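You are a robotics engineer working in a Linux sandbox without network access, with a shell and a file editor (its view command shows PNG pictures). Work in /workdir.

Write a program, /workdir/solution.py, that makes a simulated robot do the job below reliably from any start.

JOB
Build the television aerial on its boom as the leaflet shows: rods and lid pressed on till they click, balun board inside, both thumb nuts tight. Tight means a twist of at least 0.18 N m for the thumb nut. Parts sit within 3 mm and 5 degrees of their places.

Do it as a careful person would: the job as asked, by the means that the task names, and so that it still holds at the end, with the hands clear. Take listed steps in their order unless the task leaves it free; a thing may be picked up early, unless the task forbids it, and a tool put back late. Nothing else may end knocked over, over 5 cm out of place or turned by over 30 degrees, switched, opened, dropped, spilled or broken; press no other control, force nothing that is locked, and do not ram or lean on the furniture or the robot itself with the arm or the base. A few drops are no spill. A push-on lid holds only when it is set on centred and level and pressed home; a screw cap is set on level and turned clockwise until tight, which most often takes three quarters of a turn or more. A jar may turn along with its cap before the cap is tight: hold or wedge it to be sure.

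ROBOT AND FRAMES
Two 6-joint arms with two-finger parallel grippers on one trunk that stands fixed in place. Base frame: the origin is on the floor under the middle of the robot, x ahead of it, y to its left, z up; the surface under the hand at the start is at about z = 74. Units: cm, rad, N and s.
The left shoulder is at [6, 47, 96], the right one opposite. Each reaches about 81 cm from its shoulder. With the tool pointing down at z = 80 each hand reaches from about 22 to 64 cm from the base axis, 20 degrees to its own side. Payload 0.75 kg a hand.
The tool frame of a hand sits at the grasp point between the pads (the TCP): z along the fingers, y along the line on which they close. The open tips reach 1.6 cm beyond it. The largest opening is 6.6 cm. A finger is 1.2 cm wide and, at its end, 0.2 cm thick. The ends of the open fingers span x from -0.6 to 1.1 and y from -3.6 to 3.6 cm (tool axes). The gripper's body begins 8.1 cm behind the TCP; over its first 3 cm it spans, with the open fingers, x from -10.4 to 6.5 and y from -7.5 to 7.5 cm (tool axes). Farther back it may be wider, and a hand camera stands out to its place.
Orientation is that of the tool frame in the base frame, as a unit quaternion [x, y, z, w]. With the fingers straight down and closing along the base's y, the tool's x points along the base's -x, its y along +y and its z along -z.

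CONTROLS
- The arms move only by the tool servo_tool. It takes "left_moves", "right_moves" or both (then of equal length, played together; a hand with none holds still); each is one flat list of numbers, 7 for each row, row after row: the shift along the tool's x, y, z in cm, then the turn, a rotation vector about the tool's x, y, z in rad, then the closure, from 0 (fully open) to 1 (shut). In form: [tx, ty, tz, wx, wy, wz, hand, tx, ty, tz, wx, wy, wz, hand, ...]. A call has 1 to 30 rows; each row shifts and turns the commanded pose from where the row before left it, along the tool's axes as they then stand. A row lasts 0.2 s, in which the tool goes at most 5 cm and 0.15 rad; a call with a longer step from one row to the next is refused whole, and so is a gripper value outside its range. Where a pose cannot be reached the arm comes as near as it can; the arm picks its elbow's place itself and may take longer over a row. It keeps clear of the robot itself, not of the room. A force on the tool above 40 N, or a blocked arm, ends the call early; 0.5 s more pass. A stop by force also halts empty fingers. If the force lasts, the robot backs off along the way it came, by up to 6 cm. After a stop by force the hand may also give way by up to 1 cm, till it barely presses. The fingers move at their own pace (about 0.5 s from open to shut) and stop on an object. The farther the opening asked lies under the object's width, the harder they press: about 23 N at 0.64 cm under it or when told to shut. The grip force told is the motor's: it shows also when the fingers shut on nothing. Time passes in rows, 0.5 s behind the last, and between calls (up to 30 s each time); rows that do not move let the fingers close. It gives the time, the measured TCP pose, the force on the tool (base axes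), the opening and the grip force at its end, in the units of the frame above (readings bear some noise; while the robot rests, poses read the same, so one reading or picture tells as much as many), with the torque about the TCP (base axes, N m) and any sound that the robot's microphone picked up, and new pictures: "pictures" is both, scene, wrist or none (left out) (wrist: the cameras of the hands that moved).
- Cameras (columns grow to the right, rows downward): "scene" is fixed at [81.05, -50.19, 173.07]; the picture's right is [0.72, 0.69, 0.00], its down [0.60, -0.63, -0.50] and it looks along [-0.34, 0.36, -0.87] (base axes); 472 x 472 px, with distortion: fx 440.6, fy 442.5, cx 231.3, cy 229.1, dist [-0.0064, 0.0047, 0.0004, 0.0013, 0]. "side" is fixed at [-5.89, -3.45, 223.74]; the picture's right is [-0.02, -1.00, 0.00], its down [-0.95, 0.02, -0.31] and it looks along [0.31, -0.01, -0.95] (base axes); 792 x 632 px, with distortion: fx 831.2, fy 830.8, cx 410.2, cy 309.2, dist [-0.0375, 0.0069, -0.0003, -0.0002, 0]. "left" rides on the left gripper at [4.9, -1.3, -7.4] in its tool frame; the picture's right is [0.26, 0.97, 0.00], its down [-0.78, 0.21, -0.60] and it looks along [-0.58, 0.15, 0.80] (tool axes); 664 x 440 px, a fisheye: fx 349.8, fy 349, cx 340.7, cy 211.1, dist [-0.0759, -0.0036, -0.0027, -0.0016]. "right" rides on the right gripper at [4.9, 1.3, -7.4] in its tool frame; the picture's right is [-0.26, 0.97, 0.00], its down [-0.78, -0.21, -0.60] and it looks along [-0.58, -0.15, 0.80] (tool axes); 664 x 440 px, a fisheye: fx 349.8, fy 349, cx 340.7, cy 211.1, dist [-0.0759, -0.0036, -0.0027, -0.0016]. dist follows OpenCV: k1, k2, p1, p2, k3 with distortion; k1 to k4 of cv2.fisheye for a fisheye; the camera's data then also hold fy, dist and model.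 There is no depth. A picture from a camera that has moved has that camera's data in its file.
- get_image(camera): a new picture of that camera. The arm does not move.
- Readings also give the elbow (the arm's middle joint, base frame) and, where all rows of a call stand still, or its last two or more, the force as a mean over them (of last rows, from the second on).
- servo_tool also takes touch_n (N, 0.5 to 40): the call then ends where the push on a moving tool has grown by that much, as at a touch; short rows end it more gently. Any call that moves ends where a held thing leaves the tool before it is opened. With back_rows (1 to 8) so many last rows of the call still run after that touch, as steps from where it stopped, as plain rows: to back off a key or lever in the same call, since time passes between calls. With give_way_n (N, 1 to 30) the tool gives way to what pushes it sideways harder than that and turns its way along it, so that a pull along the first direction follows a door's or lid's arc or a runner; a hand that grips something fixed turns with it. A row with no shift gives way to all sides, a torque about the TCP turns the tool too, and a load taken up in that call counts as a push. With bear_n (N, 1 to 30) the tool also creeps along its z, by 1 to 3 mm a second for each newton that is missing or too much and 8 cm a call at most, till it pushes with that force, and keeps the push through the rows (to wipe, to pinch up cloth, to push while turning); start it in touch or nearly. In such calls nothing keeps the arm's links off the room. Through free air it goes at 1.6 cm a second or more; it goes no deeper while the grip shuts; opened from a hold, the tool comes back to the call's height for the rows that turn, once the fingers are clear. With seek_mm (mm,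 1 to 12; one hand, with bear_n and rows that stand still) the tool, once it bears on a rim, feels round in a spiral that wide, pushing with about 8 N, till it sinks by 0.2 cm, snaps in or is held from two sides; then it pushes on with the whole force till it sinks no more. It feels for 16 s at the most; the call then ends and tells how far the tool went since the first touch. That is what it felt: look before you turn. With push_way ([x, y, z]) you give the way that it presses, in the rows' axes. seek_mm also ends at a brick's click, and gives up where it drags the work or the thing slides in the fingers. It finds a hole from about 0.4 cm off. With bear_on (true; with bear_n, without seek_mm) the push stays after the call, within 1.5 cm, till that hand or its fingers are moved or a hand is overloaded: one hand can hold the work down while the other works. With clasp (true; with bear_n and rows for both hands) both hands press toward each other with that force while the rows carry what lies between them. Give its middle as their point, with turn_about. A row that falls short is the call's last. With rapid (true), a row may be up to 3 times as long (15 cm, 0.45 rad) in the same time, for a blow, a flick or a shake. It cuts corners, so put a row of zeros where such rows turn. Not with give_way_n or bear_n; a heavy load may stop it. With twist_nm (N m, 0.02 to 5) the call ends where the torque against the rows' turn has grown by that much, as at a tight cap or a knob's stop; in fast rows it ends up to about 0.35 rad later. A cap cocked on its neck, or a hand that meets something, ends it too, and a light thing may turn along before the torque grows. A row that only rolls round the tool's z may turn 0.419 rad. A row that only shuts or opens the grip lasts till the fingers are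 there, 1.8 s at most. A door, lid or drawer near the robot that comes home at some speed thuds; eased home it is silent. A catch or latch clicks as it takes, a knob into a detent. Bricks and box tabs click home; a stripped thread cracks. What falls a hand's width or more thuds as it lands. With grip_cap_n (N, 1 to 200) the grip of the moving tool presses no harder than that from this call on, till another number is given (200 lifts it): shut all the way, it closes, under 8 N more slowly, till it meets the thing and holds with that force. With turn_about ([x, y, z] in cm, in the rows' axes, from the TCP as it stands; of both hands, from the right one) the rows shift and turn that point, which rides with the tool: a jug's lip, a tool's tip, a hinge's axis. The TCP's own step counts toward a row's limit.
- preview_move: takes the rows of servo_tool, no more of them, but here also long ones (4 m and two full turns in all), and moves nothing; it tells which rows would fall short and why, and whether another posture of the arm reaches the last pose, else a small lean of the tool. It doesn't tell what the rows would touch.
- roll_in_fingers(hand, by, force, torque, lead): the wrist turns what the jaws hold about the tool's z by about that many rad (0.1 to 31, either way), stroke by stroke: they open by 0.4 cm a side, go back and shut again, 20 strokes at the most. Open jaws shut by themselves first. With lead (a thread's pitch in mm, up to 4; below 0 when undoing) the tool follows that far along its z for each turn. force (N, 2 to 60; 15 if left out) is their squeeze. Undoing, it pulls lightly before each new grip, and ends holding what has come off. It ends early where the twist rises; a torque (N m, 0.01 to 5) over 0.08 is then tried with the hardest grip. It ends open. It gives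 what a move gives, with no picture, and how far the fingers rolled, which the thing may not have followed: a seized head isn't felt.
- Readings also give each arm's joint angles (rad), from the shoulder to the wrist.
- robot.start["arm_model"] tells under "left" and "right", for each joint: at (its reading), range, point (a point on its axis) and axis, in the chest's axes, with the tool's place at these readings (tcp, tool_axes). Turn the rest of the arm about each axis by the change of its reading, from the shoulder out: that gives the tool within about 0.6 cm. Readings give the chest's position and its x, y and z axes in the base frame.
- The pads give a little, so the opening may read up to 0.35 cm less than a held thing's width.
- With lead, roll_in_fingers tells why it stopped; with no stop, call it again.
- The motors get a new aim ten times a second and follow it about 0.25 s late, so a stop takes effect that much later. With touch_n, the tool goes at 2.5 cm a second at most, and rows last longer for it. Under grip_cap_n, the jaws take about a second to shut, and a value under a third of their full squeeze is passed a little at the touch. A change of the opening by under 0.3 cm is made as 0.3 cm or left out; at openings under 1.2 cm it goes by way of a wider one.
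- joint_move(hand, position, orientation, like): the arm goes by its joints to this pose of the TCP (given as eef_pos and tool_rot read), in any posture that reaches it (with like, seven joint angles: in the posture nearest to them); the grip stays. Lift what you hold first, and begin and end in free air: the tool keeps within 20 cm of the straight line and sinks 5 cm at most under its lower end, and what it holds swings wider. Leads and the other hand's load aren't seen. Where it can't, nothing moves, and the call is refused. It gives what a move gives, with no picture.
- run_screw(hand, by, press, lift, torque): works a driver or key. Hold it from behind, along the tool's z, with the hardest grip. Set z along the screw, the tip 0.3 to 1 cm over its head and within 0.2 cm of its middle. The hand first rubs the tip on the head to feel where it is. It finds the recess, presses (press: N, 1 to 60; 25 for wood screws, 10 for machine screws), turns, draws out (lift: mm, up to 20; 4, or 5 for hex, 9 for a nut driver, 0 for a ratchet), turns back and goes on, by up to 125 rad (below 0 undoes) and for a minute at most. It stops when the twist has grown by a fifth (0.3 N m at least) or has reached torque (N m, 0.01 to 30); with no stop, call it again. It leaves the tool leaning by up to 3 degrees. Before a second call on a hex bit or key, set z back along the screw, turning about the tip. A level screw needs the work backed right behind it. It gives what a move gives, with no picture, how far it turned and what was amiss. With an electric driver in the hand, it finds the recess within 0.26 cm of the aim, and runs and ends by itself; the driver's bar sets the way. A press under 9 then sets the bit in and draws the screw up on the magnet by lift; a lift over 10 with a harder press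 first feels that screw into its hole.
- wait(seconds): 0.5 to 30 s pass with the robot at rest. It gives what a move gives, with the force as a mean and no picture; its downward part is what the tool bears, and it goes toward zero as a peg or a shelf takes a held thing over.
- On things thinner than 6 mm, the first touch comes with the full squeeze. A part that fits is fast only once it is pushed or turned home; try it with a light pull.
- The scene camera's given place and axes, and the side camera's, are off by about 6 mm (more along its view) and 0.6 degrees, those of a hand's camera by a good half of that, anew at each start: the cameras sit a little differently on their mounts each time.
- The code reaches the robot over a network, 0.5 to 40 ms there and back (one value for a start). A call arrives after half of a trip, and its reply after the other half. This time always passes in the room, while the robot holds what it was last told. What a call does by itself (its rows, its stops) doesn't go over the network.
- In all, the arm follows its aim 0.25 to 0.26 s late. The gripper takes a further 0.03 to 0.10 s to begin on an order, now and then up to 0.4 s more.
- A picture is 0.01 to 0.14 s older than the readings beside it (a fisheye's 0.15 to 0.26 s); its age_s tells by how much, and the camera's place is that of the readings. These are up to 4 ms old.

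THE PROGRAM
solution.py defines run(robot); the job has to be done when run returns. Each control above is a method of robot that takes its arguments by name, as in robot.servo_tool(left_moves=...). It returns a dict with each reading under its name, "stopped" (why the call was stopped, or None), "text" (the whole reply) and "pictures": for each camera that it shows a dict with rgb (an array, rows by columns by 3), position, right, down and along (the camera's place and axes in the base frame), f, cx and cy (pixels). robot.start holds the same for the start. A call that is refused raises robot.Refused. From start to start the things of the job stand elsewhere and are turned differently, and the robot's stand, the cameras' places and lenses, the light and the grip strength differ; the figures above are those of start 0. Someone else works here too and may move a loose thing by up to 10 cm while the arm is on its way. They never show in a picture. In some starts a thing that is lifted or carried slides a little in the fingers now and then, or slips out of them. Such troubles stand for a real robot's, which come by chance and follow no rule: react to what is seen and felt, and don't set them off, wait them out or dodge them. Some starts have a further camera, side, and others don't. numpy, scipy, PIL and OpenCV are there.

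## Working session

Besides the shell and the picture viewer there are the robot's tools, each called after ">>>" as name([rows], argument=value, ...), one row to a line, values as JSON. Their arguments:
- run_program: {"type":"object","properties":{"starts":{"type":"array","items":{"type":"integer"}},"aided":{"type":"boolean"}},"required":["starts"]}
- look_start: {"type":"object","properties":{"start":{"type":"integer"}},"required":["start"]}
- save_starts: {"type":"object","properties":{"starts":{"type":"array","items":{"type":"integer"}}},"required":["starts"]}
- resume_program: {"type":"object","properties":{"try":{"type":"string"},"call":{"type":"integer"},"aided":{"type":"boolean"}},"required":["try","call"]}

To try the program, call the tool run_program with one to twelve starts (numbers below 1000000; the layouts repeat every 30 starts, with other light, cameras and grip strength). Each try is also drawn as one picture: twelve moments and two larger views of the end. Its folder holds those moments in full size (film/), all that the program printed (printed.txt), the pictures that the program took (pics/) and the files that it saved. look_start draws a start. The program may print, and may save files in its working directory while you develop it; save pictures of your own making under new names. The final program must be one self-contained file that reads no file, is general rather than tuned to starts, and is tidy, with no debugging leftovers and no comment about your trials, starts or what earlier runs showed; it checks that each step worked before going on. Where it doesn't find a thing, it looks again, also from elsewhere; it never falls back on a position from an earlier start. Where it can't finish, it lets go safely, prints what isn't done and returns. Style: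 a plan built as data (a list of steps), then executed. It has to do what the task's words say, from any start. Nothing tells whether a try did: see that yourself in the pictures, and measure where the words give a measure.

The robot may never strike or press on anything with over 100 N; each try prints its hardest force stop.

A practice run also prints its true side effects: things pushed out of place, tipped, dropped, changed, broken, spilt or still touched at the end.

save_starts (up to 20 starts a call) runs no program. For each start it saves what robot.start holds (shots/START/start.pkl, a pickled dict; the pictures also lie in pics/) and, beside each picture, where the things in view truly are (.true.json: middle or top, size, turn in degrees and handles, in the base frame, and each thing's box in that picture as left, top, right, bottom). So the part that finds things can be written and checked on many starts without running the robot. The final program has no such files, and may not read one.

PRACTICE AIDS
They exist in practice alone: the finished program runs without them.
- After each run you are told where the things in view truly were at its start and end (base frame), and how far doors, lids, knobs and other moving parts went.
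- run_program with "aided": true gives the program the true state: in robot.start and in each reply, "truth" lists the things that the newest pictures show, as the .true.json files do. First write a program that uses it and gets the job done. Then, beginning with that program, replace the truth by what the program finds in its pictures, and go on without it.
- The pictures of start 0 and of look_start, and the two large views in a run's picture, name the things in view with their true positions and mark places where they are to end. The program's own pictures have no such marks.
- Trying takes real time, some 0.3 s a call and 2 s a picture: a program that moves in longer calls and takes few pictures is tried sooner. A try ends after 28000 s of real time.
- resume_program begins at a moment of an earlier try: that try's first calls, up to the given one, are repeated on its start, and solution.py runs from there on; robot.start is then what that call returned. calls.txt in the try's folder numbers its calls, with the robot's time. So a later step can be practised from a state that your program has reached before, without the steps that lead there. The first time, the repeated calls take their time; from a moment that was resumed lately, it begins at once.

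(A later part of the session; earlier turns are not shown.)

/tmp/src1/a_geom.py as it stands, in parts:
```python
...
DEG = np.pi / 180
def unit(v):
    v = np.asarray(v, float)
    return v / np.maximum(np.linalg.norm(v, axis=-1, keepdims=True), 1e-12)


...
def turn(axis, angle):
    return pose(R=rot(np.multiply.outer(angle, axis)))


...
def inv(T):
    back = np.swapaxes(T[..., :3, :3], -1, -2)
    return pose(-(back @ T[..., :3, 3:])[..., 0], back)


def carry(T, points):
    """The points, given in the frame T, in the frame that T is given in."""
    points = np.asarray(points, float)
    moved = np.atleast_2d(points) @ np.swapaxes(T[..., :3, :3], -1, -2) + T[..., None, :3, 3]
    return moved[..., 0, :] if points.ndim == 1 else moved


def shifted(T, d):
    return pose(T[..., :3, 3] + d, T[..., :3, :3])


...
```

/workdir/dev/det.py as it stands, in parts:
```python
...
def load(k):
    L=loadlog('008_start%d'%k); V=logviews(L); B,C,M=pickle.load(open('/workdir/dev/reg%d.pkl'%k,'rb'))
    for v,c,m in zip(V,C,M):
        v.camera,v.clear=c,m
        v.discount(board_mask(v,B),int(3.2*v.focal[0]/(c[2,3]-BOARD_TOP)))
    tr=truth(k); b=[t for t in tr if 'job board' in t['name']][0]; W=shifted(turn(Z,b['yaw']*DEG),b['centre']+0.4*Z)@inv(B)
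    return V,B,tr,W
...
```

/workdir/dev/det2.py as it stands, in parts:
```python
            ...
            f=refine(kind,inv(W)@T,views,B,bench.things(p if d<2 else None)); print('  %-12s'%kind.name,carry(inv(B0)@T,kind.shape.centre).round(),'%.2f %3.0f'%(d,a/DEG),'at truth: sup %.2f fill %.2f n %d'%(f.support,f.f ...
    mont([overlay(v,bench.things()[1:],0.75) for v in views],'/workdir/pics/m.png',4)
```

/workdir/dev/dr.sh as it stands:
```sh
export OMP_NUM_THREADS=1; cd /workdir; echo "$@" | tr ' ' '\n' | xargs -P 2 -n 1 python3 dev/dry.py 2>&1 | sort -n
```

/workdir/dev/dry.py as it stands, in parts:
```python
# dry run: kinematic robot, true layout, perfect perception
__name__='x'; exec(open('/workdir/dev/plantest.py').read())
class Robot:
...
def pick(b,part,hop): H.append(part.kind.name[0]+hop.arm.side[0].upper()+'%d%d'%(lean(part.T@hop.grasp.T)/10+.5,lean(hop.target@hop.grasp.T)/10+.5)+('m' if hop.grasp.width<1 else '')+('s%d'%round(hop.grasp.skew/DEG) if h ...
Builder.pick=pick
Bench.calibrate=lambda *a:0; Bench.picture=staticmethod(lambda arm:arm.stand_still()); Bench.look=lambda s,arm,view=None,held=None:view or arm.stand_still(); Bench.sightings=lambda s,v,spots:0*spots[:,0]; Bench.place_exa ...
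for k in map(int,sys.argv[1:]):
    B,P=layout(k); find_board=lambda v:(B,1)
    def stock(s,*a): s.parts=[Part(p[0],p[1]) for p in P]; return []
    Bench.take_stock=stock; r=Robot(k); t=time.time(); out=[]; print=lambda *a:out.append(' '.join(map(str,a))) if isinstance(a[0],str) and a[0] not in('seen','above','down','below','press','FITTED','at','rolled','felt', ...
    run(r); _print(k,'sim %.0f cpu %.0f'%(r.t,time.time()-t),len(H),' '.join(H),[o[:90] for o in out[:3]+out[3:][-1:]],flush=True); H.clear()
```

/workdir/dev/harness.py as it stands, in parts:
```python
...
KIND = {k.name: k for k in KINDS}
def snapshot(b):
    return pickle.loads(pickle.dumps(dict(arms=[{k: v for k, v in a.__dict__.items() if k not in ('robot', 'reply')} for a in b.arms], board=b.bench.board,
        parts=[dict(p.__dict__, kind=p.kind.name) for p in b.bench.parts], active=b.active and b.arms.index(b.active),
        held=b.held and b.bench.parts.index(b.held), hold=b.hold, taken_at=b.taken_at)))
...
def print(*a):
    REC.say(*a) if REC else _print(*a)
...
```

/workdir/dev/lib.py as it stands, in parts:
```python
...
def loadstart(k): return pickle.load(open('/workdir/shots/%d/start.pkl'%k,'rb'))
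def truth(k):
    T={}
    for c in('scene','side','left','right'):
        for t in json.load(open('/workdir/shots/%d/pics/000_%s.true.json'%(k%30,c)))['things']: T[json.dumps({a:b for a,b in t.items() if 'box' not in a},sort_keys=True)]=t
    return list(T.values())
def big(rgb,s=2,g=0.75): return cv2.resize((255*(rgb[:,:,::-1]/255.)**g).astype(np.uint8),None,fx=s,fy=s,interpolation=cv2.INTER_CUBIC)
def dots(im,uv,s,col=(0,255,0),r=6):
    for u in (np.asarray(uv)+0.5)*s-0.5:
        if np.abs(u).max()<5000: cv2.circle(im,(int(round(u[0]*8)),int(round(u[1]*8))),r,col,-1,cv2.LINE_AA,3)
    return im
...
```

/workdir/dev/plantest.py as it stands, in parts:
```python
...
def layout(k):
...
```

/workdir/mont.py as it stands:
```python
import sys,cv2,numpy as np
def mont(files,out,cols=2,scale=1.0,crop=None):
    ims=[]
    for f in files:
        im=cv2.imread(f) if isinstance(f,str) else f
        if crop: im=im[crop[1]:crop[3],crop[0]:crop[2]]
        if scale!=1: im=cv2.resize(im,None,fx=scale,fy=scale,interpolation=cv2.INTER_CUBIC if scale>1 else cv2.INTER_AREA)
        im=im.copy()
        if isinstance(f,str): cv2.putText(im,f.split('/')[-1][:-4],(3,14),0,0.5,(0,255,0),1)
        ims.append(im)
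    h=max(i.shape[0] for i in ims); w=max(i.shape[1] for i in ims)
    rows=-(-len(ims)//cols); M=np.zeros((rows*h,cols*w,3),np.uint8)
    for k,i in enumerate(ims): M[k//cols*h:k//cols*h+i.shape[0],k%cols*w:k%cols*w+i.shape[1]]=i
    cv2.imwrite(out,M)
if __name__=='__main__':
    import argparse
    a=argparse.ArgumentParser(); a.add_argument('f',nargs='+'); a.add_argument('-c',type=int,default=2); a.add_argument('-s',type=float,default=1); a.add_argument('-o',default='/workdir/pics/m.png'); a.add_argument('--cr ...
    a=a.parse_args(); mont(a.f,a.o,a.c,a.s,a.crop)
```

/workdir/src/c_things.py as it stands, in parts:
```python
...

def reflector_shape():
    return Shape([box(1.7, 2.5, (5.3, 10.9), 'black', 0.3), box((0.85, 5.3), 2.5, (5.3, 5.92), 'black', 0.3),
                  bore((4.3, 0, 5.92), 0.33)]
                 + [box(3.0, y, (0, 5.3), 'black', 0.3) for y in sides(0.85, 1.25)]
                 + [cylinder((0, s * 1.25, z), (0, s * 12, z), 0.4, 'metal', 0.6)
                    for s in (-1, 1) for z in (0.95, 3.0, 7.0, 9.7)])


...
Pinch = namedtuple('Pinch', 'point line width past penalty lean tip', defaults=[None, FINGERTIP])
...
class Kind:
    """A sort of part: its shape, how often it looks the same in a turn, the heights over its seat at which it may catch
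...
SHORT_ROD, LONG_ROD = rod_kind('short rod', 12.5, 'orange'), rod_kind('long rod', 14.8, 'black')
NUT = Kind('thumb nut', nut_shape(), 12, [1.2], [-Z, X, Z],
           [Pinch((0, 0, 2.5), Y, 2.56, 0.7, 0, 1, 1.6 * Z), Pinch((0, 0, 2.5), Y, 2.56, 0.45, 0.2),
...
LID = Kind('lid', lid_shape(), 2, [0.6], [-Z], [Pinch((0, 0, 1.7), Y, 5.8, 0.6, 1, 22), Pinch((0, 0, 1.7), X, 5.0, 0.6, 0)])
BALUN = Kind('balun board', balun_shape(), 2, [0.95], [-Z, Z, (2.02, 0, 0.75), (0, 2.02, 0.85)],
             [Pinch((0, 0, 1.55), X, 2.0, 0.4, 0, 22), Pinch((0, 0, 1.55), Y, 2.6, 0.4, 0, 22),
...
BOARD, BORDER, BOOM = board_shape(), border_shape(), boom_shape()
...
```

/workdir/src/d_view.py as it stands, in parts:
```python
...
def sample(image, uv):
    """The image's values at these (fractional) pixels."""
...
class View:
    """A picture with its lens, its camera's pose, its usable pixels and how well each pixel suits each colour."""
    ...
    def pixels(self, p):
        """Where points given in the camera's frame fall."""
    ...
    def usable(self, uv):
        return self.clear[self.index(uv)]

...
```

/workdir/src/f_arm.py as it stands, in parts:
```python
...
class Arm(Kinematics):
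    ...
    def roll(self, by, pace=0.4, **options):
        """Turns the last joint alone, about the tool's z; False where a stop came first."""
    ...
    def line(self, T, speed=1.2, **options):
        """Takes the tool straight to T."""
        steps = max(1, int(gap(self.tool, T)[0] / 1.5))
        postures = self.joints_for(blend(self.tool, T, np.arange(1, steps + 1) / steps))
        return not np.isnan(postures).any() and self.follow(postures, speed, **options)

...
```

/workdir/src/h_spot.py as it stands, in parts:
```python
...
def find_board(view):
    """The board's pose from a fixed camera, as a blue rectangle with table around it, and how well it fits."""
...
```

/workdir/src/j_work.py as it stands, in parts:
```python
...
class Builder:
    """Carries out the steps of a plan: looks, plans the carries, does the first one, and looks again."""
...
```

```bash
cd /workdir; export OMP_NUM_THREADS=1; cat > /tmp/g1.py <<'EOF'
__name__='x'; exec(open('/workdir/dev/lib.py').read())
def show(kind, pinch):
    k=Kind('t',kind.shape,1,[1],[-Z],[pinch])
    out=[]
    for g in k.grasps:
        z=g.T[:3,2]; a=round(np.degrees(np.arctan2(-z[0],-z[2]))); 
        if a>=0: out.append((a, int(np.sign(np.cross(g.T[:3,2],g.T[:3,0])[1]))))
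    print(pinch[:5], sorted(out))
for p in [Pinch((0, 0, 1.1), Y, 2.6, 0.35, 0),Pinch((0, 0, 1.1), Y, 2.6, 0.15, 1), Pinch((0.55, 0, 1.1), Y, 2.6, 0.3, 1),
          Pinch((0, 0, 1.0), Y, 2.6, 0.35, 0),Pinch((0, 0, .9), Y, 2.6, 0.35, 0),Pinch((0.2, 0, 1.0), Y, 2.6, 0.35, 0),Pinch((0.3, 0, 1.0), Y, 2.6, 0.35, 0),Pinch((0.55, 0, 1.0), Y, 2.6, 0.3, 0),Pinch((0.55, 0, .9), Y, 2.6, 0.3, 0)]:
    show(SHORT_ROD,p)
EOF
python3 /tmp/g1.py; SRC=/tmp/src1 python3 /tmp/g1.py; grep -n "def rod_shape" -A6 /tmp/src1/c_things.py;  grep -n "def rod_kind" -A8 /tmp/src1/c_things.py
```

```text
((0, 0, 1.1), array([0., 1., 0.]), 2.6, 0.35, 0) [(80, 1), (90, -1), (90, 1), (100, -1), (100, 1), (110, -1), (110, 1), (120, -1), (120, 1), (130, -1), (130, 1), (140, -1), (140, 1), (150, -1), (150, 1), (160, -1), (160, 1), (170, -1), (170, 1)]
((0, 0, 1.1), array([0., 1., 0.]), 2.6, 0.15, 1) [(80, 1), (90, -1), (90, 1), (100, -1), (100, 1), (110, -1), (110, 1), (120, -1), (120, 1), (130, -1), (130, 1), (140, -1), (140, 1), (150, -1), (150, 1), (160, -1), (160, 1), (170, -1), (170, 1)]
((0.55, 0, 1.1), array([0., 1., 0.]), 2.6, 0.3, 1) [(50, 1), (60, -1), (60, 1), (70, -1), (70, 1), (80, -1), (80, 1), (90, -1), (90, 1), (100, -1), (100, 1), (110, -1), (110, 1), (120, -1), (120, 1), (130, -1), (130, 1), (140, -1), (140, 1), (150, -1), (150, 1), (160, -1), (160, 1), (170, -1), (170, 1)]
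((0, 0, 1.0), array([0., 1., 0.]), 2.6, 0.35, 0) [(80, 1), (90, -1), (90, 1), (100, -1), (100, 1), (110, -1), (110, 1), (120, -1), (120, 1), (130, -1), (130, 1), (140, -1), (140, 1), (150, -1), (150, 1), (160, -1), (160, 1), (170, -1), (170, 1)]
((0, 0, 0.9), array([0., 1., 0.]), 2.6, 0.35, 0) [(70, 1), (80, -1), (80, 1), (90, -1), (90, 1), (100, -1), (100, 1), (110, -1), (110, 1), (120, -1), (120, 1), (130, -1), (130, 1), (140, -1), (140, 1), (150, -1), (150, 1), (160, -1), (160, 1), (170, -1), (170, 1)]
((0.2, 0, 1.0), array([0., 1., 0.]), 2.6, 0.35, 0) [(70, 1), (80, -1), (80, 1), (90, -1), (90, 1), (100, -1), (100, 1), (110, -1), (110, 1), (120, -1), (120, 1), (130, -1), (130, 1), (140, -1), (140, 1), (150, -1), (150, 1), (160, -1), (160, 1), (170, -1), (170, 1)]
((0.3, 0, 1.0), array([0., 1., 0.]), 2.6, 0.35, 0) [(60, 1), (70, -1), (70, 1), (80, -1), (80, 1), (90, -1), (90, 1), (100, -1), (100, 1), (110, -1), (110, 1), (120, -1), (120, 1), (130, -1), (130, 1), (140, -1), (140, 1), (150, -1), (150, 1), (160, -1), (160, 1), (170, -1), (170, 1)]
((0.55, 0, 1.0), array([0., 1., 0.]), 2.6, 0.3, 0) [(50, 1), (60, -1), (60, 1), (70, -1), (70, 1), (80, -1), (80, 1), (90, -1), (90, 1), (100, -1), (100, 1), (110, -1), (110, 1), (120, -1), (120, 1), (130, -1), (130, 1), (140, -1), (140, 1), (150, -1), (150, 1), (160, -1), (160, 1), (170, -1), (170, 1)]
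((0.55, 0, 0.9), array([0., 1., 0.]), 2.6, 0.3, 0) [(40, 1), (50, -1), (50, 1), (60, -1), (60, 1), (70, -1), (70, 1), (80, -1), (80, 1), (90, -1), (90, 1), (100, -1), (100, 1), (110, -1), (110, 1), (120, -1), (120, 1), (130, -1), (130, 1), (140, -1), (140, 1), (150, -1), (150, 1), (160, -1), (160, 1), (170, -1), (170, 1)]
((0, 0, 1.1), array([0., 1., 0.]), 2.6, 0.35, 0) [(80, 1), (90, -1), (90, 1), (100, -1), (100, 1), (110, -1), (110, 1), (120, -1), (120, 1), (130, -1), (130, 1), (140, -1), (140, 1), (150, -1), (150, 1), (160, -1), (160, 1), (170, -1), (170, 1)]
((0, 0, 1.1), array([0., 1., 0.]), 2.6, 0.15, 1) [(80, 1), (90, -1), (90, 1), (100, -1), (100, 1), (110, -1), (110, 1), (120, -1), (120, 1), (130, -1), (130, 1), (140, -1), (140, 1), (150, -1), (150, 1), (160, -1), (160, 1), (170, -1), (170, 1)]
((0.55, 0, 1.1), array([0., 1., 0.]), 2.6, 0.3, 1) [(40, 1), (50, -1), (50, 1), (60, -1), (60, 1), (70, -1), (70, 1), (80, -1), (80, 1), (90, -1), (90, 1), (100, -1), (100, 1), (110, -1), (110, 1), (120, -1), (120, 1), (130, -1), (130, 1), (140, -1), (140, 1), (150, -1), (150, 1), (160, -1), (160, 1), (170, -1), (170, 1)]
((0, 0, 1.0), array([0., 1., 0.]), 2.6, 0.35, 0) [(70, 1), (80, -1), (80, 1), (90, -1), (90, 1), (100, -1), (100, 1), (110, -1), (110, 1), (120, -1), (120, 1), (130, -1), (130, 1), (140, -1), (140, 1), (150, -1), (150, 1), (160, -1), (160, 1), (170, -1), (170, 1)]
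((0, 0, 0.9), array([0., 1., 0.]), 2.6, 0.35, 0) [(70, 1), (80, -1), (80, 1), (90, -1), (90, 1), (100, -1), (100, 1), (110, -1), (110, 1), (120, -1), (120, 1), (130, -1), (130, 1), (140, -1), (140, 1), (150, -1), (150, 1), (160, -1), (160, 1), (170, -1), (170, 1)]
((0.2, 0, 1.0), array([0., 1., 0.]), 2.6, 0.35, 0) [(60, 1), (70, -1), (70, 1), (80, -1), (80, 1), (90, -1), (90, 1), (100, -1), (100, 1), (110, -1), (110, 1), (120, -1), (120, 1), (130, -1), (130, 1), (140, -1), (140, 1), (150, -1), (150, 1), (160, -1), (160, 1), (170, -1), (170, 1)]
((0.3, 0, 1.0), array([0., 1., 0.]), 2.6, 0.35, 0) [(60, 1), (70, -1), (70, 1), (80, -1), (80, 1), (90, -1), (90, 1), (100, -1), (100, 1), (110, -1), (110, 1), (120, -1), (120, 1), (130, -1), (130, 1), (140, -1), (140, 1), (150, -1), (150, 1), (160, -1), (160, 1), (170, -1), (170, 1)]
((0.55, 0, 1.0), array([0., 1., 0.]), 2.6, 0.3, 0) [(40, 1), (50, -1), (50, 1), (60, -1), (60, 1), (70, -1), (70, 1), (80, -1), (80, 1), (90, -1), (90, 1), (100, -1), (100, 1), (110, -1), (110, 1), (120, -1), (120, 1), (130, -1), (130, 1), (140, -1), (140, 1), (150, -1), (150, 1), (160, -1), (160, 1), (170, -1), (170, 1)]
((0.55, 0, 0.9), array([0., 1., 0.]), 2.6, 0.3, 0) [(40, 1), (50, -1), (50, 1), (60, -1), (60, 1), (70, -1), (70, 1), (80, -1), (80, 1), (90, -1), (90, 1), (100, -1), (100, 1), (110, -1), (110, 1), (120, -1), (120, 1), (130, -1), (130, 1), (140, -1), (140, 1), (150, -1), (150, 1), (160, -1), (160, 1), (170, -1), (170, 1)]
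39:def rod_shape(length, colour):
40-    leg = (1.3, 0), (1.3, 1.4), (0.8, 1.4), (0.8, 0.2), (1.0, 0)
41-    return Shape([box(1.8, 2.6, (1.4, 3.1), colour), cylinder((0, -length / 2, 2.25), (0, length / 2, 2.25), 0.3, 'metal'),
42-                  cylinder(0.9 * Z, 1.4 * Z, 0.22, colour, sides=8)]
43-                 + [solid([(x, s * y, z) for x in (-0.9, 0.9) for y, z in leg], colour) for s in (-1, 1)])
44-
45-
157:def rod_kind(name, length, colour):
158-    return Kind(name, rod_shape(length, colour), 2, [1.4], [-Z, X, Z],
159-                [Pinch((0, 0, 2.25), X, 1.8, 0.5, 0, 42), Pinch((0, 0, 1.1), Y, 2.6, 0.35, 0),
160-                 Pinch((0, 0, 1.1), Y, 2.6, 0.15, 1), Pinch((0.55, 0, 1.1), Y, 2.6, 0.3, 1)]
161-                + [Pinch((0, y, 2.25), rot(roll * DEG * Y) @ X, 0.6, 0.4, y + abs(np.sin(2 * roll * DEG)))
162-                   for y in (3.0, 5.0) for roll in range(0, 180, 15)])
163-
164-
165-SHORT_ROD, LONG_ROD = rod_kind('short rod', 12.5, 'orange'), rod_kind('long rod', 14.8, 'black')
```

```bash
cd /workdir; export OMP_NUM_THREADS=1; pkill -f "for k in 1 3 4"; pkill -f dev/dry.py; python3 - <<'EOF'
import re
s=open('src/c_things.py').read()
s=s.replace("Pinch((0.55, 0, 1.1), Y, 2.6, 0.3, 1)","Pinch((0.55, 0, 0.9), Y, 2.6, 0.3, 1)")
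open('src/c_things.py','w').write(s)
s=open('dev/dry.py').read()
s=s.replace("'stroke stop','twists')","'stroke stop','twists','sweep')")
s=s.replace("Builder.pick=pick\n","""Builder.pick=pick
_mr=Builder.make_room
def mr(b,step): pickle.dump(snapshot(b),open('/tmp/stuck%d.pkl'%k,'wb')); H.append('ROOM'); return _mr(b,step)
Builder.make_room=mr
""")
open('dev/dry.py','w').write(s)
EOF
cat > dev/top.py <<'EOF'
# top view of a snapshot: top.py /tmp/stuckK.pkl ...
__name__='x'; exec(open('/workdir/dev/plantest.py').read())
COL={'short rod':(0,140,255),'long rod':(0,0,0),'thumb nut':(0,0,255),'lid':(0,220,220),'balun board':(0,160,0),'dipole':(130,130,130),'reflector':(90,0,90)}
def top(s,S=8):
    im=np.full((60*S,120*S,3),255,np.uint8); px=lambda p:np.stack([(60-p[...,1])*S,(78-p[...,0])*S],-1).astype(np.int32)
    def draw(shape,T,col):
        for pc in shape.pieces: cv2.fillConvexPoly(im,cv2.convexHull(px(carry(T,pc.corners))),col)
    draw(BOARD,s['board'],(255,220,200)); draw(BOOM,s['board'],(190,190,190))
    for i,p in enumerate(s['parts']):
        draw(KIND[p['kind']].shape,p['T'],COL[p['kind']])
        if not p['fitted']: cv2.putText(im,'%d %s'%(i,'U' if p['T'][2,2]>.7 else 'D' if p['T'][2,2]<-.7 else 'S'),tuple(px(p['T'][:3,3])+10),0,.5,(200,0,0),1)
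    for y in(47,-47):
        for r in(59.9,): cv2.circle(im,tuple(px(np.array([6,y]))),int(r*S),(0,200,0),1)
    return im
if 'top.py' in sys.argv[0]: cv2.imwrite('/workdir/pics/m.png',np.vstack([top(pickle.load(open(f,'rb'))) for f in sys.argv[1:]]))
EOF
time sh dev/dr.sh 10 15 16 20
```

```text
10 sim 470 cpu 131 25 sR45 sL00* sL00 sL54 sL00* sL11 sL54 sL00* sR11 sL54 sL00* lL00* lR54 lR22* lR11m lR54 lR33* ROOM ROOM ROOM ROOM ROOM ROOM ROOM ROOM ['press on the four long rods: no way to bring a long rod to its place', 'press on the four long rods: no way to bring a long rod to its place', 'press on the four long rods: no way to bring a long rod to its place', "Not done: press on the four long rods; set the dipole on its stud; tighten the dipole's th"]
15 sim 545 cpu 120 29 sL11 lL33m tL00 sR00 sL00* sL45 sL00* sR11 sL54 sL00* sL54 sL45 sL00* lR22* lR22 lL54 lL00* lR45 lR00 lR54 lR33* ROOM ROOM ROOM ROOM ROOM ROOM ROOM ROOM ['press on the four long rods: no way to bring a long rod to its place', 'press on the four long rods: no way to bring a long rod to its place', 'press on the four long rods: no way to bring a long rod to its place', "Not done: press on the four long rods; set the dipole on its stud; tighten the dipole's th"]
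16 sim 490 cpu 127 26 lL11ms24 sR45 sL00* sR45 sL00* sR00 sL54 sL00* sL00 sL54 sL00* lR11* lL54 lL00* lR22 lR54 lR00 lL11* ROOM ROOM ROOM ROOM ROOM ROOM ROOM ROOM ['press on the four long rods: no way to bring a long rod to its place', 'press on the four long rods: no way to bring a long rod to its place', 'press on the four long rods: no way to bring a long rod to its place', "Not done: press on the four long rods; set the dipole on its stud; tighten the dipole's th"]
20 sim 476 cpu 130 26 lL11m sL54 sL00* sR00 sR45 sL00* sR00 sL54 sL00* sR00 sR54 sR00 sL54 sL00* lR11* lR33* lL45 lL00* ROOM ROOM ROOM ROOM ROOM ROOM ROOM ROOM ['press on the four long rods: no way to bring a long rod to its place', 'press on the four long rods: no way to bring a long rod to its place', 'press on the four long rods: no way to bring a long rod to its place', "Not done: press on the four long rods; set the dipole on its stud; tighten the dipole's th"]
real	4m22.989s
user	7m40.554s
sys	0m39.526s
```

```bash
cd /workdir; export OMP_NUM_THREADS=1; python3 dev/top.py /tmp/stuck10.pkl /tmp/stuck15.pkl /tmp/stuck16.pkl /tmp/stuck20.pkl; grep -n "^1[056]\b\|^20\b" survey.txt | head
```

```text
(no output)
```

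View /workdir/pics/m.png

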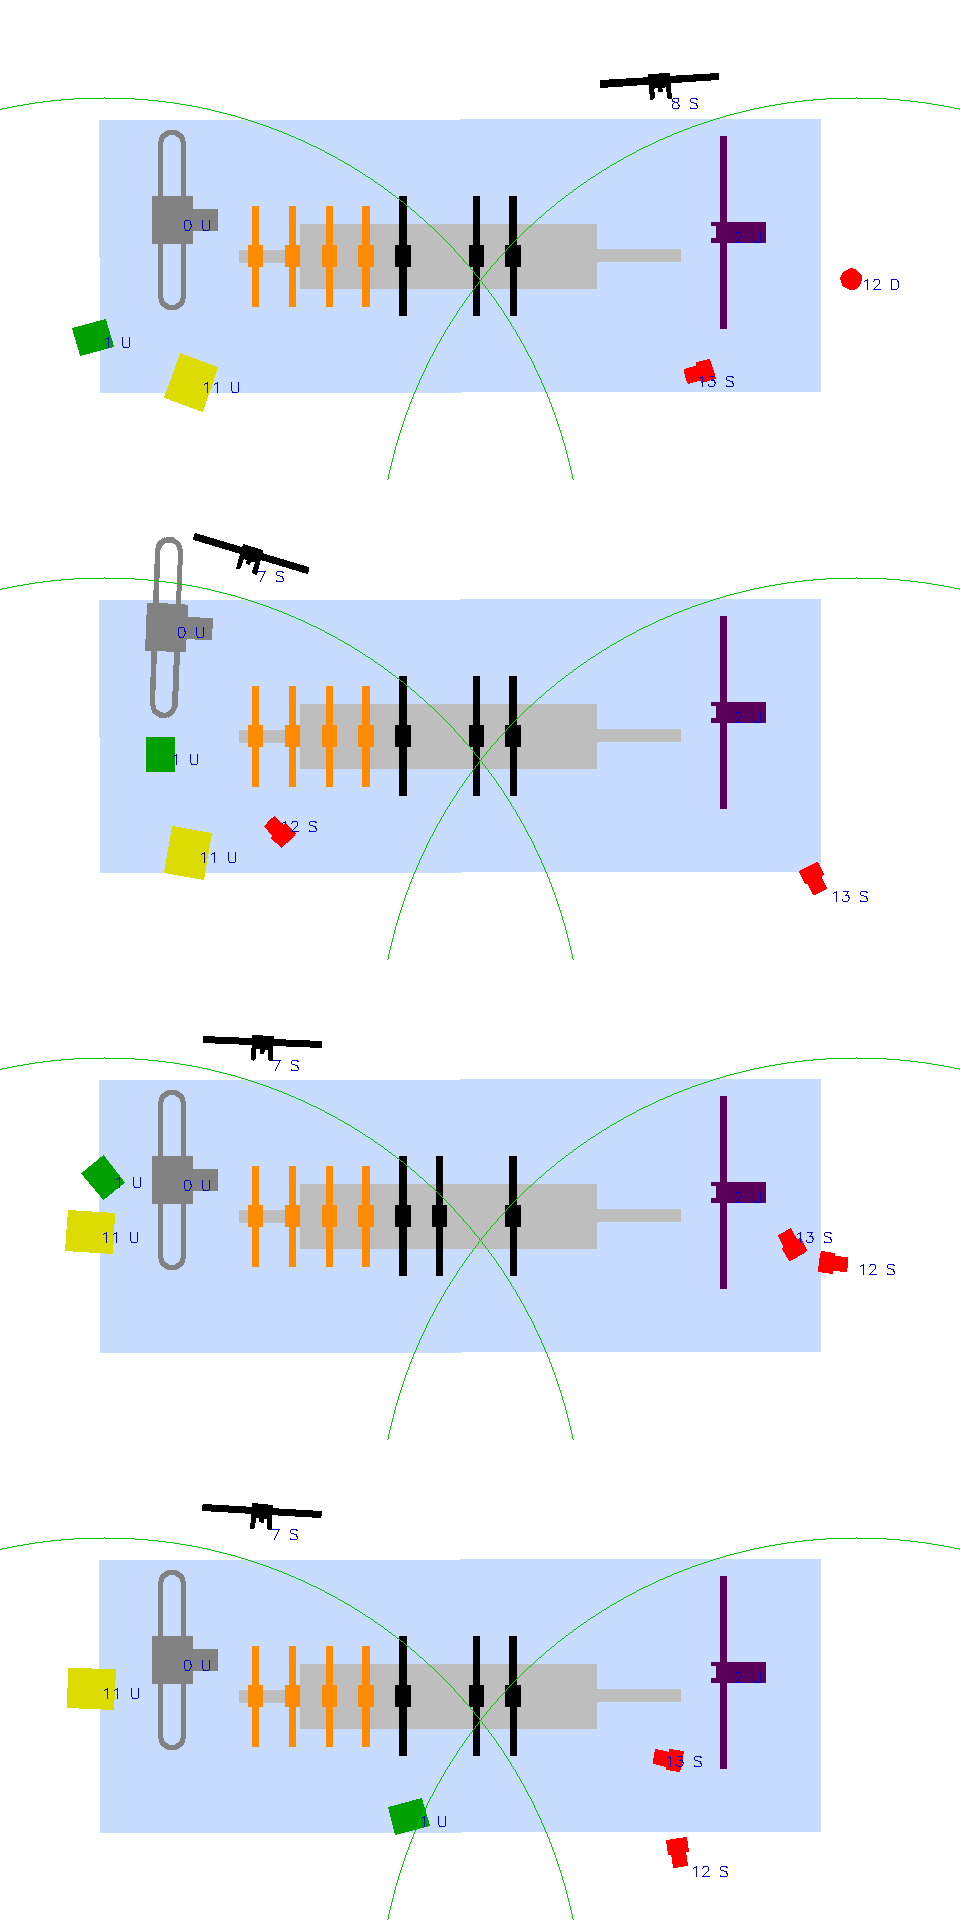

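```bash
cd /workdir; export OMP_NUM_THREADS=1; cat > /tmp/l.py <<'EOF'
__name__='x'; exec(open('/workdir/dev/plantest.py').read())
ims=[]
for k in (10,15,16,20):
    S=loadstart(k); B,P=layout(k)
    print(k,[(t['name'],t['centre'],t.get('size'),t['yaw'],t['tilt']) for t in truth(k) if t['centre'][0]>64])
    print(list(S['pictures']))
    row=[]
    for c in ('scene','side'):
        if c in S['pictures']:
            v=View(S['pictures'][c]); p=[x for x in P if x[1][0,3]>65 and 'rod' in x[0].name][0][1][:3,3]; u=v.pixels(carry(inv(v.camera),p)).astype(int); im=np.pad(v.rgb,((100,100),(100,100),(0,0))); row.append(big(im[u[1]+30:u[1]+170,u[0]+10:u[0]+190],3))
        else: row.append(np.zeros((420,540,3),np.uint8))
    ims.append(np.hstack(row))
cv2.imwrite('pics/m.png',np.vstack(ims))
EOF
python3 /tmp/l.py
```

```text
10 [('long director rod', [67.2, -22.5, 75.0], [1.8, 14.8, 3.1], 0.0, 90)]
['scene', 'right', 'left', 'side']
15 [('long director rod', [68.1, 28.8, 75.0], [1.8, 14.8, 3.1], -20.0, 90)]
['scene', 'right', 'left', 'side']
16 [('long director rod', [67.0, 27.2, 75.0], [1.8, 14.8, 3.1], -6.0, 90)]
['scene', 'right', 'left', 'side']
20 [('long director rod', [68.4, 27.3, 75.0], [1.8, 14.8, 3.1], -7.0, 90)]
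['scene', 'right', 'left', 'side']
```

View /workdir/pics/m.png

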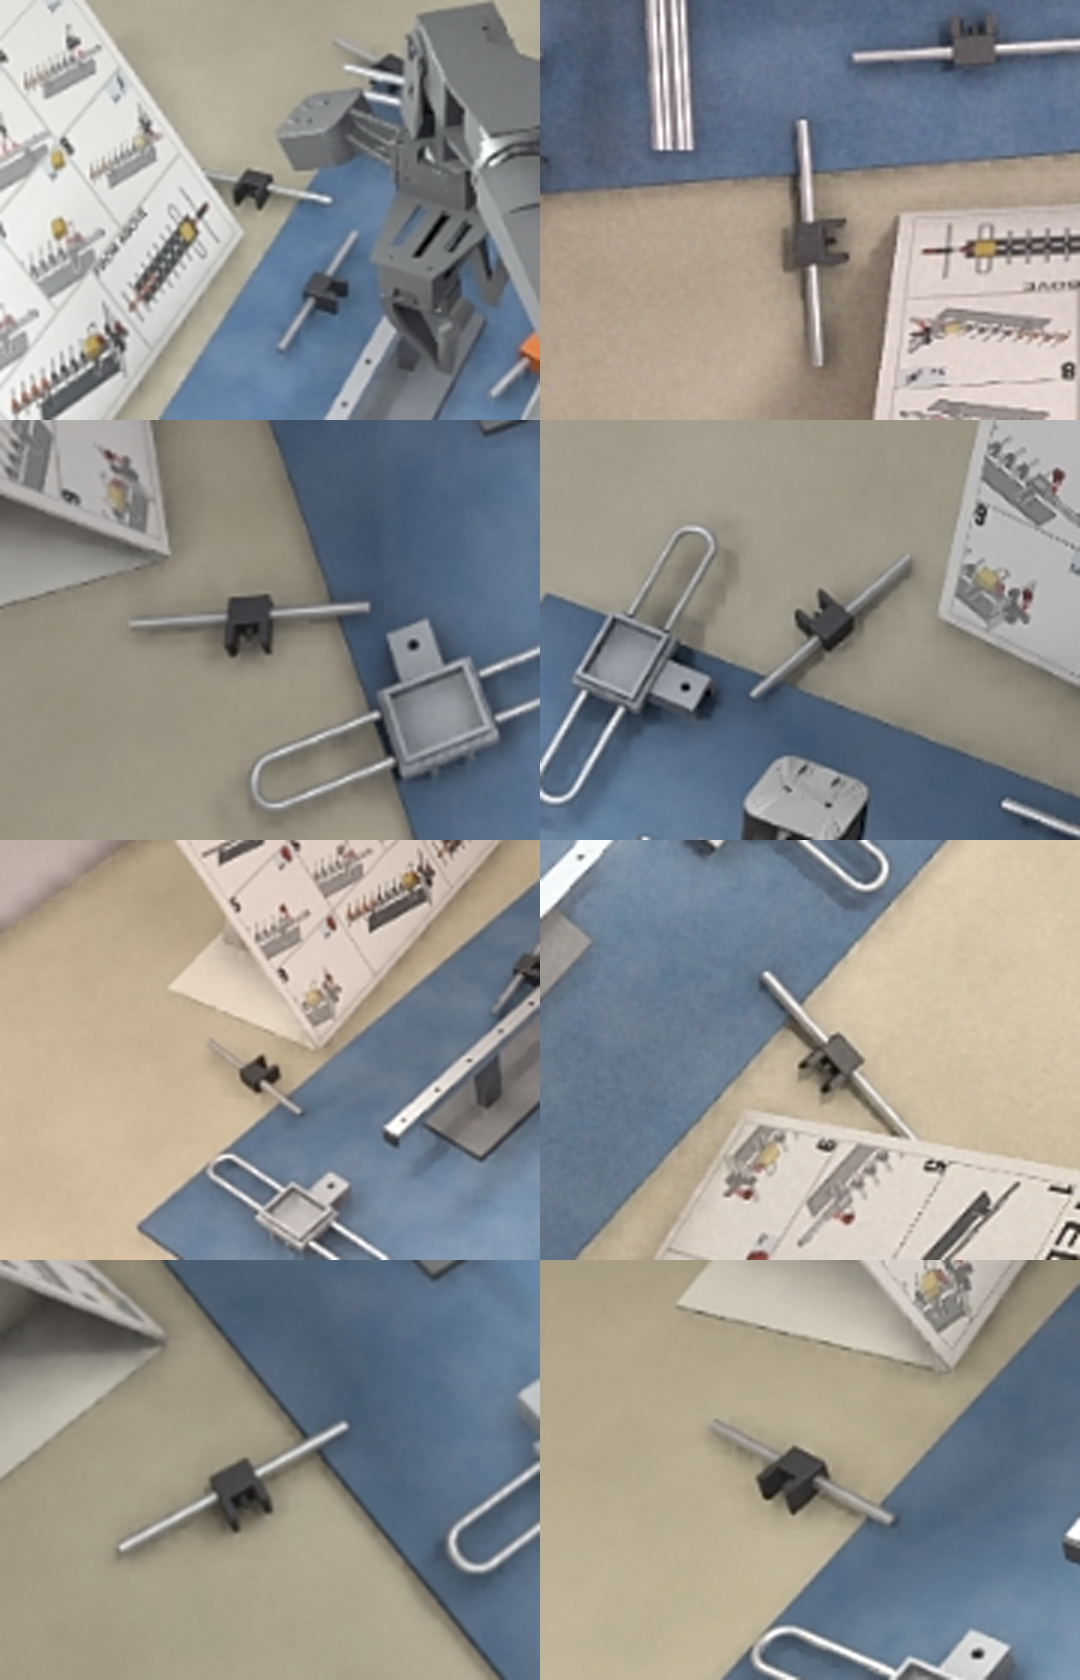

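```bash
cd /workdir; export OMP_NUM_THREADS=1; cat > /tmp/l.py <<'EOF'
__name__='x'; exec(open('/workdir/dev/plantest.py').read())
ims=[]
print({t['name'] for k in range(30) for t in truth(k)})
for k in range(30):
    S=loadstart(k); B,P=layout(k); v=View(S['pictures']['scene'])
    x,y=np.meshgrid(np.arange(-50,50,0.25),np.arange(34,10,-0.25)); p=np.stack([x,y,0*x-0.8],-1)
    im=sample(v.rgb,v.pixels(carry(inv(v.camera)@B,p.reshape(-1,3)))).reshape(p.shape); im=big(im,1.2)
    for t in range(-40,41,10): cv2.line(im,(int((t+50)*4.8),0),(int((t+50)*4.8),8),(0,0,255),1)
    cv2.putText(im,str(k),(2,20),0,.6,(0,0,255),2); ims.append(np.pad(im,((2,2),(2,2),(0,0))))
cv2.imwrite('pics/m.png',np.vstack([np.hstack(ims[i:i+3]) for i in range(0,30,3)]))
EOF
python3 /tmp/l.py
```

```text
{'dipole', 'reflector grid', 'balun board', 'long director rod', 'thumb nut', 'blue job board', 'short director rod', 'aerial boom', 'dipole lid'}
```

View /workdir/pics/m.png

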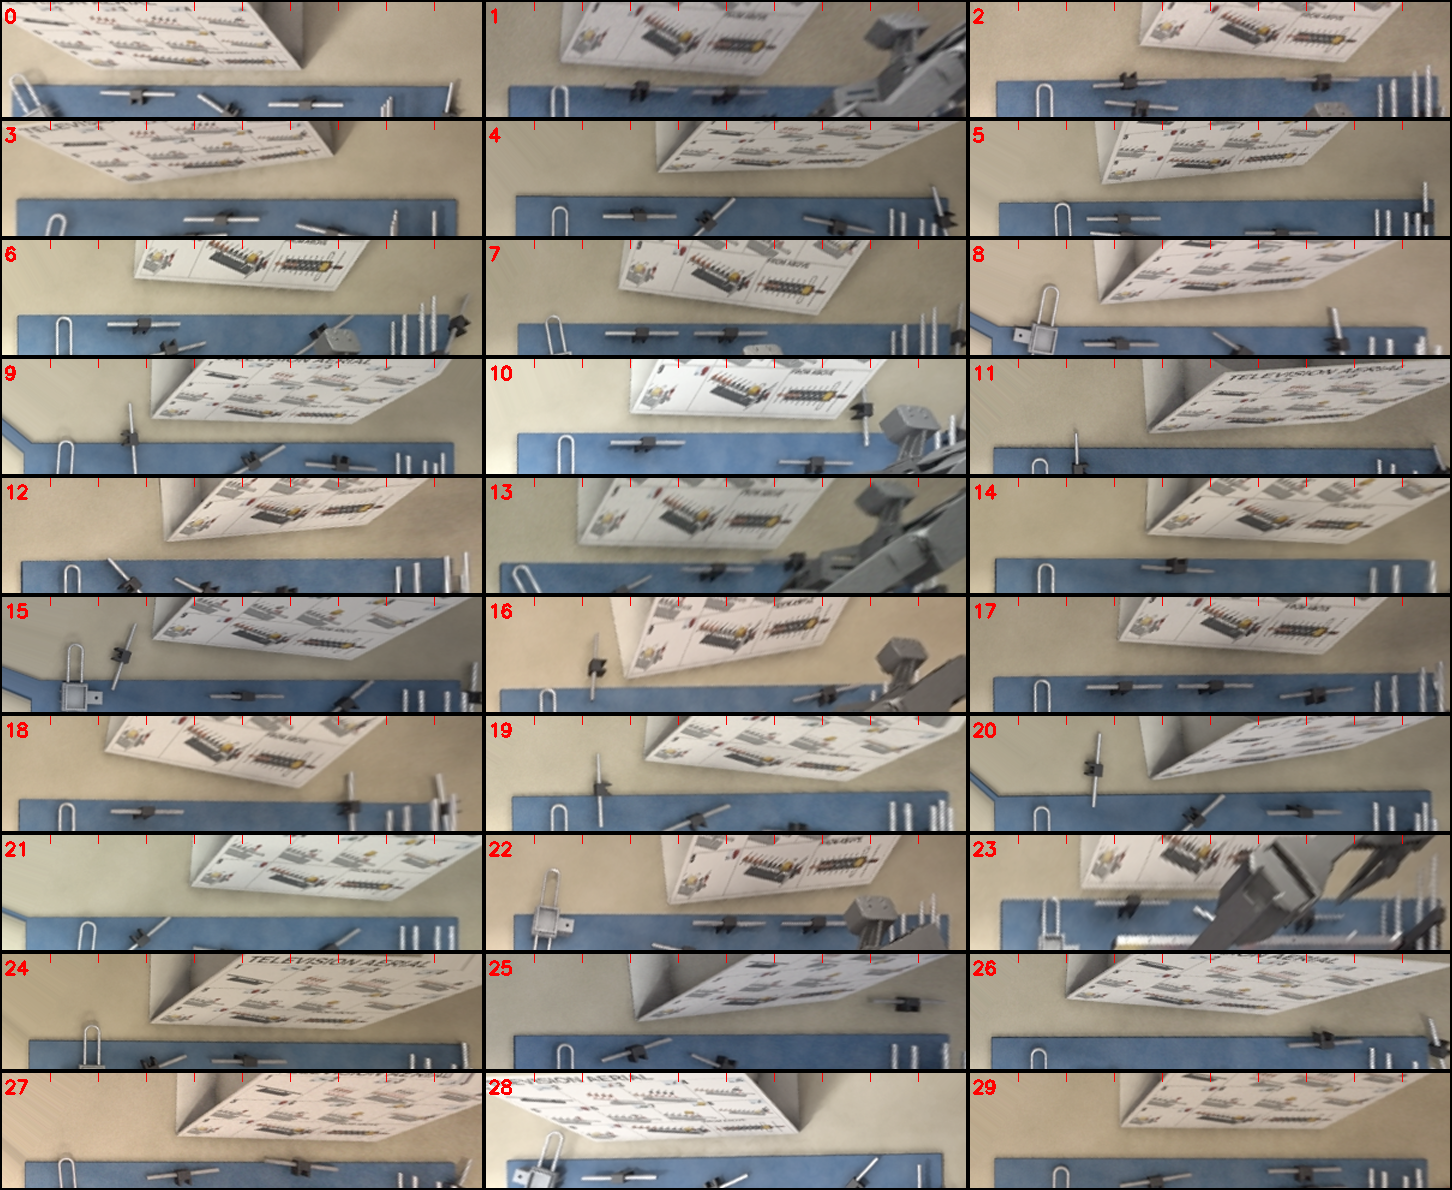

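```bash
cd /workdir; export OMP_NUM_THREADS=1; cat > /tmp/l.py <<'EOF'
__name__='x'; exec(open('/workdir/dev/plantest.py').read())
def score(v,tone,B,W,lean,H,poses):
    up=np.array([0,np.sin(lean),np.cos(lean)])
    a=np.linspace(-.48,.48,30)[:,None]*W*X; s=np.linspace(.02,.98,20)[:,None]*H*up
    p=np.vstack([a,s-W/2*X,s+W/2*X,a+H*up]); n=np.vstack([np.tile(up,(30,1)),np.tile(X,(20,1)),np.tile(-X,(20,1)),np.tile(-up,(30,1))])
    T=inv(v.camera)@B@poses; uv=v.pixels(carry(T,p)); d=unit(v.pixels(carry(T,p+.3*n))-uv)
    g=(sample(tone,uv+1.5*d)-sample(tone,uv-1.5*d))*v.usable(uv)
    return np.clip(g,-.05,.15).mean(-1)
from scipy.optimize import minimize
ims=[]
for k in (2,6,17,9,14,26):
    S=loadstart(k); v=View(S['pictures']['scene']); B,_=find_board(v); tone=cv2.GaussianBlur(np.log(v.rgb[:,:,2].astype(np.float32)+10),(0,0),.8)
    G=np.array(list(itertools.product(np.arange(-14,14,.7),np.arange(19,28,.5),np.arange(-12,12.1,2))))
    P=lambda G:shifted(turn(Z,G[...,2]*DEG),np.stack([G[...,0],G[...,1],0*G[...,0]-.8],-1))
    s=score(v,tone,B,42,30*DEG,30,P(G)); g=G[s.argmax()]
    best=None
    for H in (22,26,30,34):
      for L in (20,30,40):
        r=minimize(lambda x:-score(v,tone,B,x[3],x[4]*DEG,x[5],P(x[:3])[None])[0],np.r_[g,42,L,H],method='Nelder-Mead',options=dict(initial_simplex=np.r_[g,42,L,H]+np.vstack([np.zeros(6),np.diag([1,.5,1,1,3,2])])))
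        if best is None or r.fun<best.fun: best=r
    x=best.x; print(k,g,s.max(),x,best.fun)
    im=big(v.rgb,1.3); up=np.array([0,np.sin(x[4]*DEG),np.cos(x[4]*DEG)]); c=np.array([-x[3]/2*X,x[3]/2*X,x[3]/2*X+x[5]*up,-x[3]/2*X+x[5]*up])
    dots(im,v.pixels(carry(inv(v.camera)@B@P(x[:3]),np.linspace(c,np.roll(c,1,0),15).reshape(-1,3))),1.3,r=10); ims.append(cv2.resize(im,(600,600)))
cv2.imwrite('pics/m.png',np.vstack([np.hstack(ims[i:i+3]) for i in (0,3)]))
EOF
python3 /tmp/l.py
```

```text
2 [ 6.3 23.5 -6. ] 0.13626346 [ 6.35 23.13 -5.13 42.88 30.57 30.  ] -0.1499999761581421
6 [ 0.7 24.  -4. ] 0.12636584 [-0.15 23.47 -3.58 41.62 26.52 30.85] -0.12749998271465302
17 [ 2.1 23.5 -4. ] 0.14387108 [ 2.34 23.29 -3.76 42.74 29.56 30.22] -0.1499999761581421
9 [ 2.8 22.  -2. ] 0.10869041 [ 2.73 21.74 -1.38 42.42 31.11 29.21] -0.13049998879432678
14 [ 8.4 21.5 -4. ] 0.098116785 [ 7.96 21.29 -3.13 40.83 29.42 20.51] -0.11742822825908661
26 [-8.4 23.5 -6. ] 0.11080315 [-8.53 23.14 -4.69 42.11 30.18 30.45] -0.1499999761581421
```

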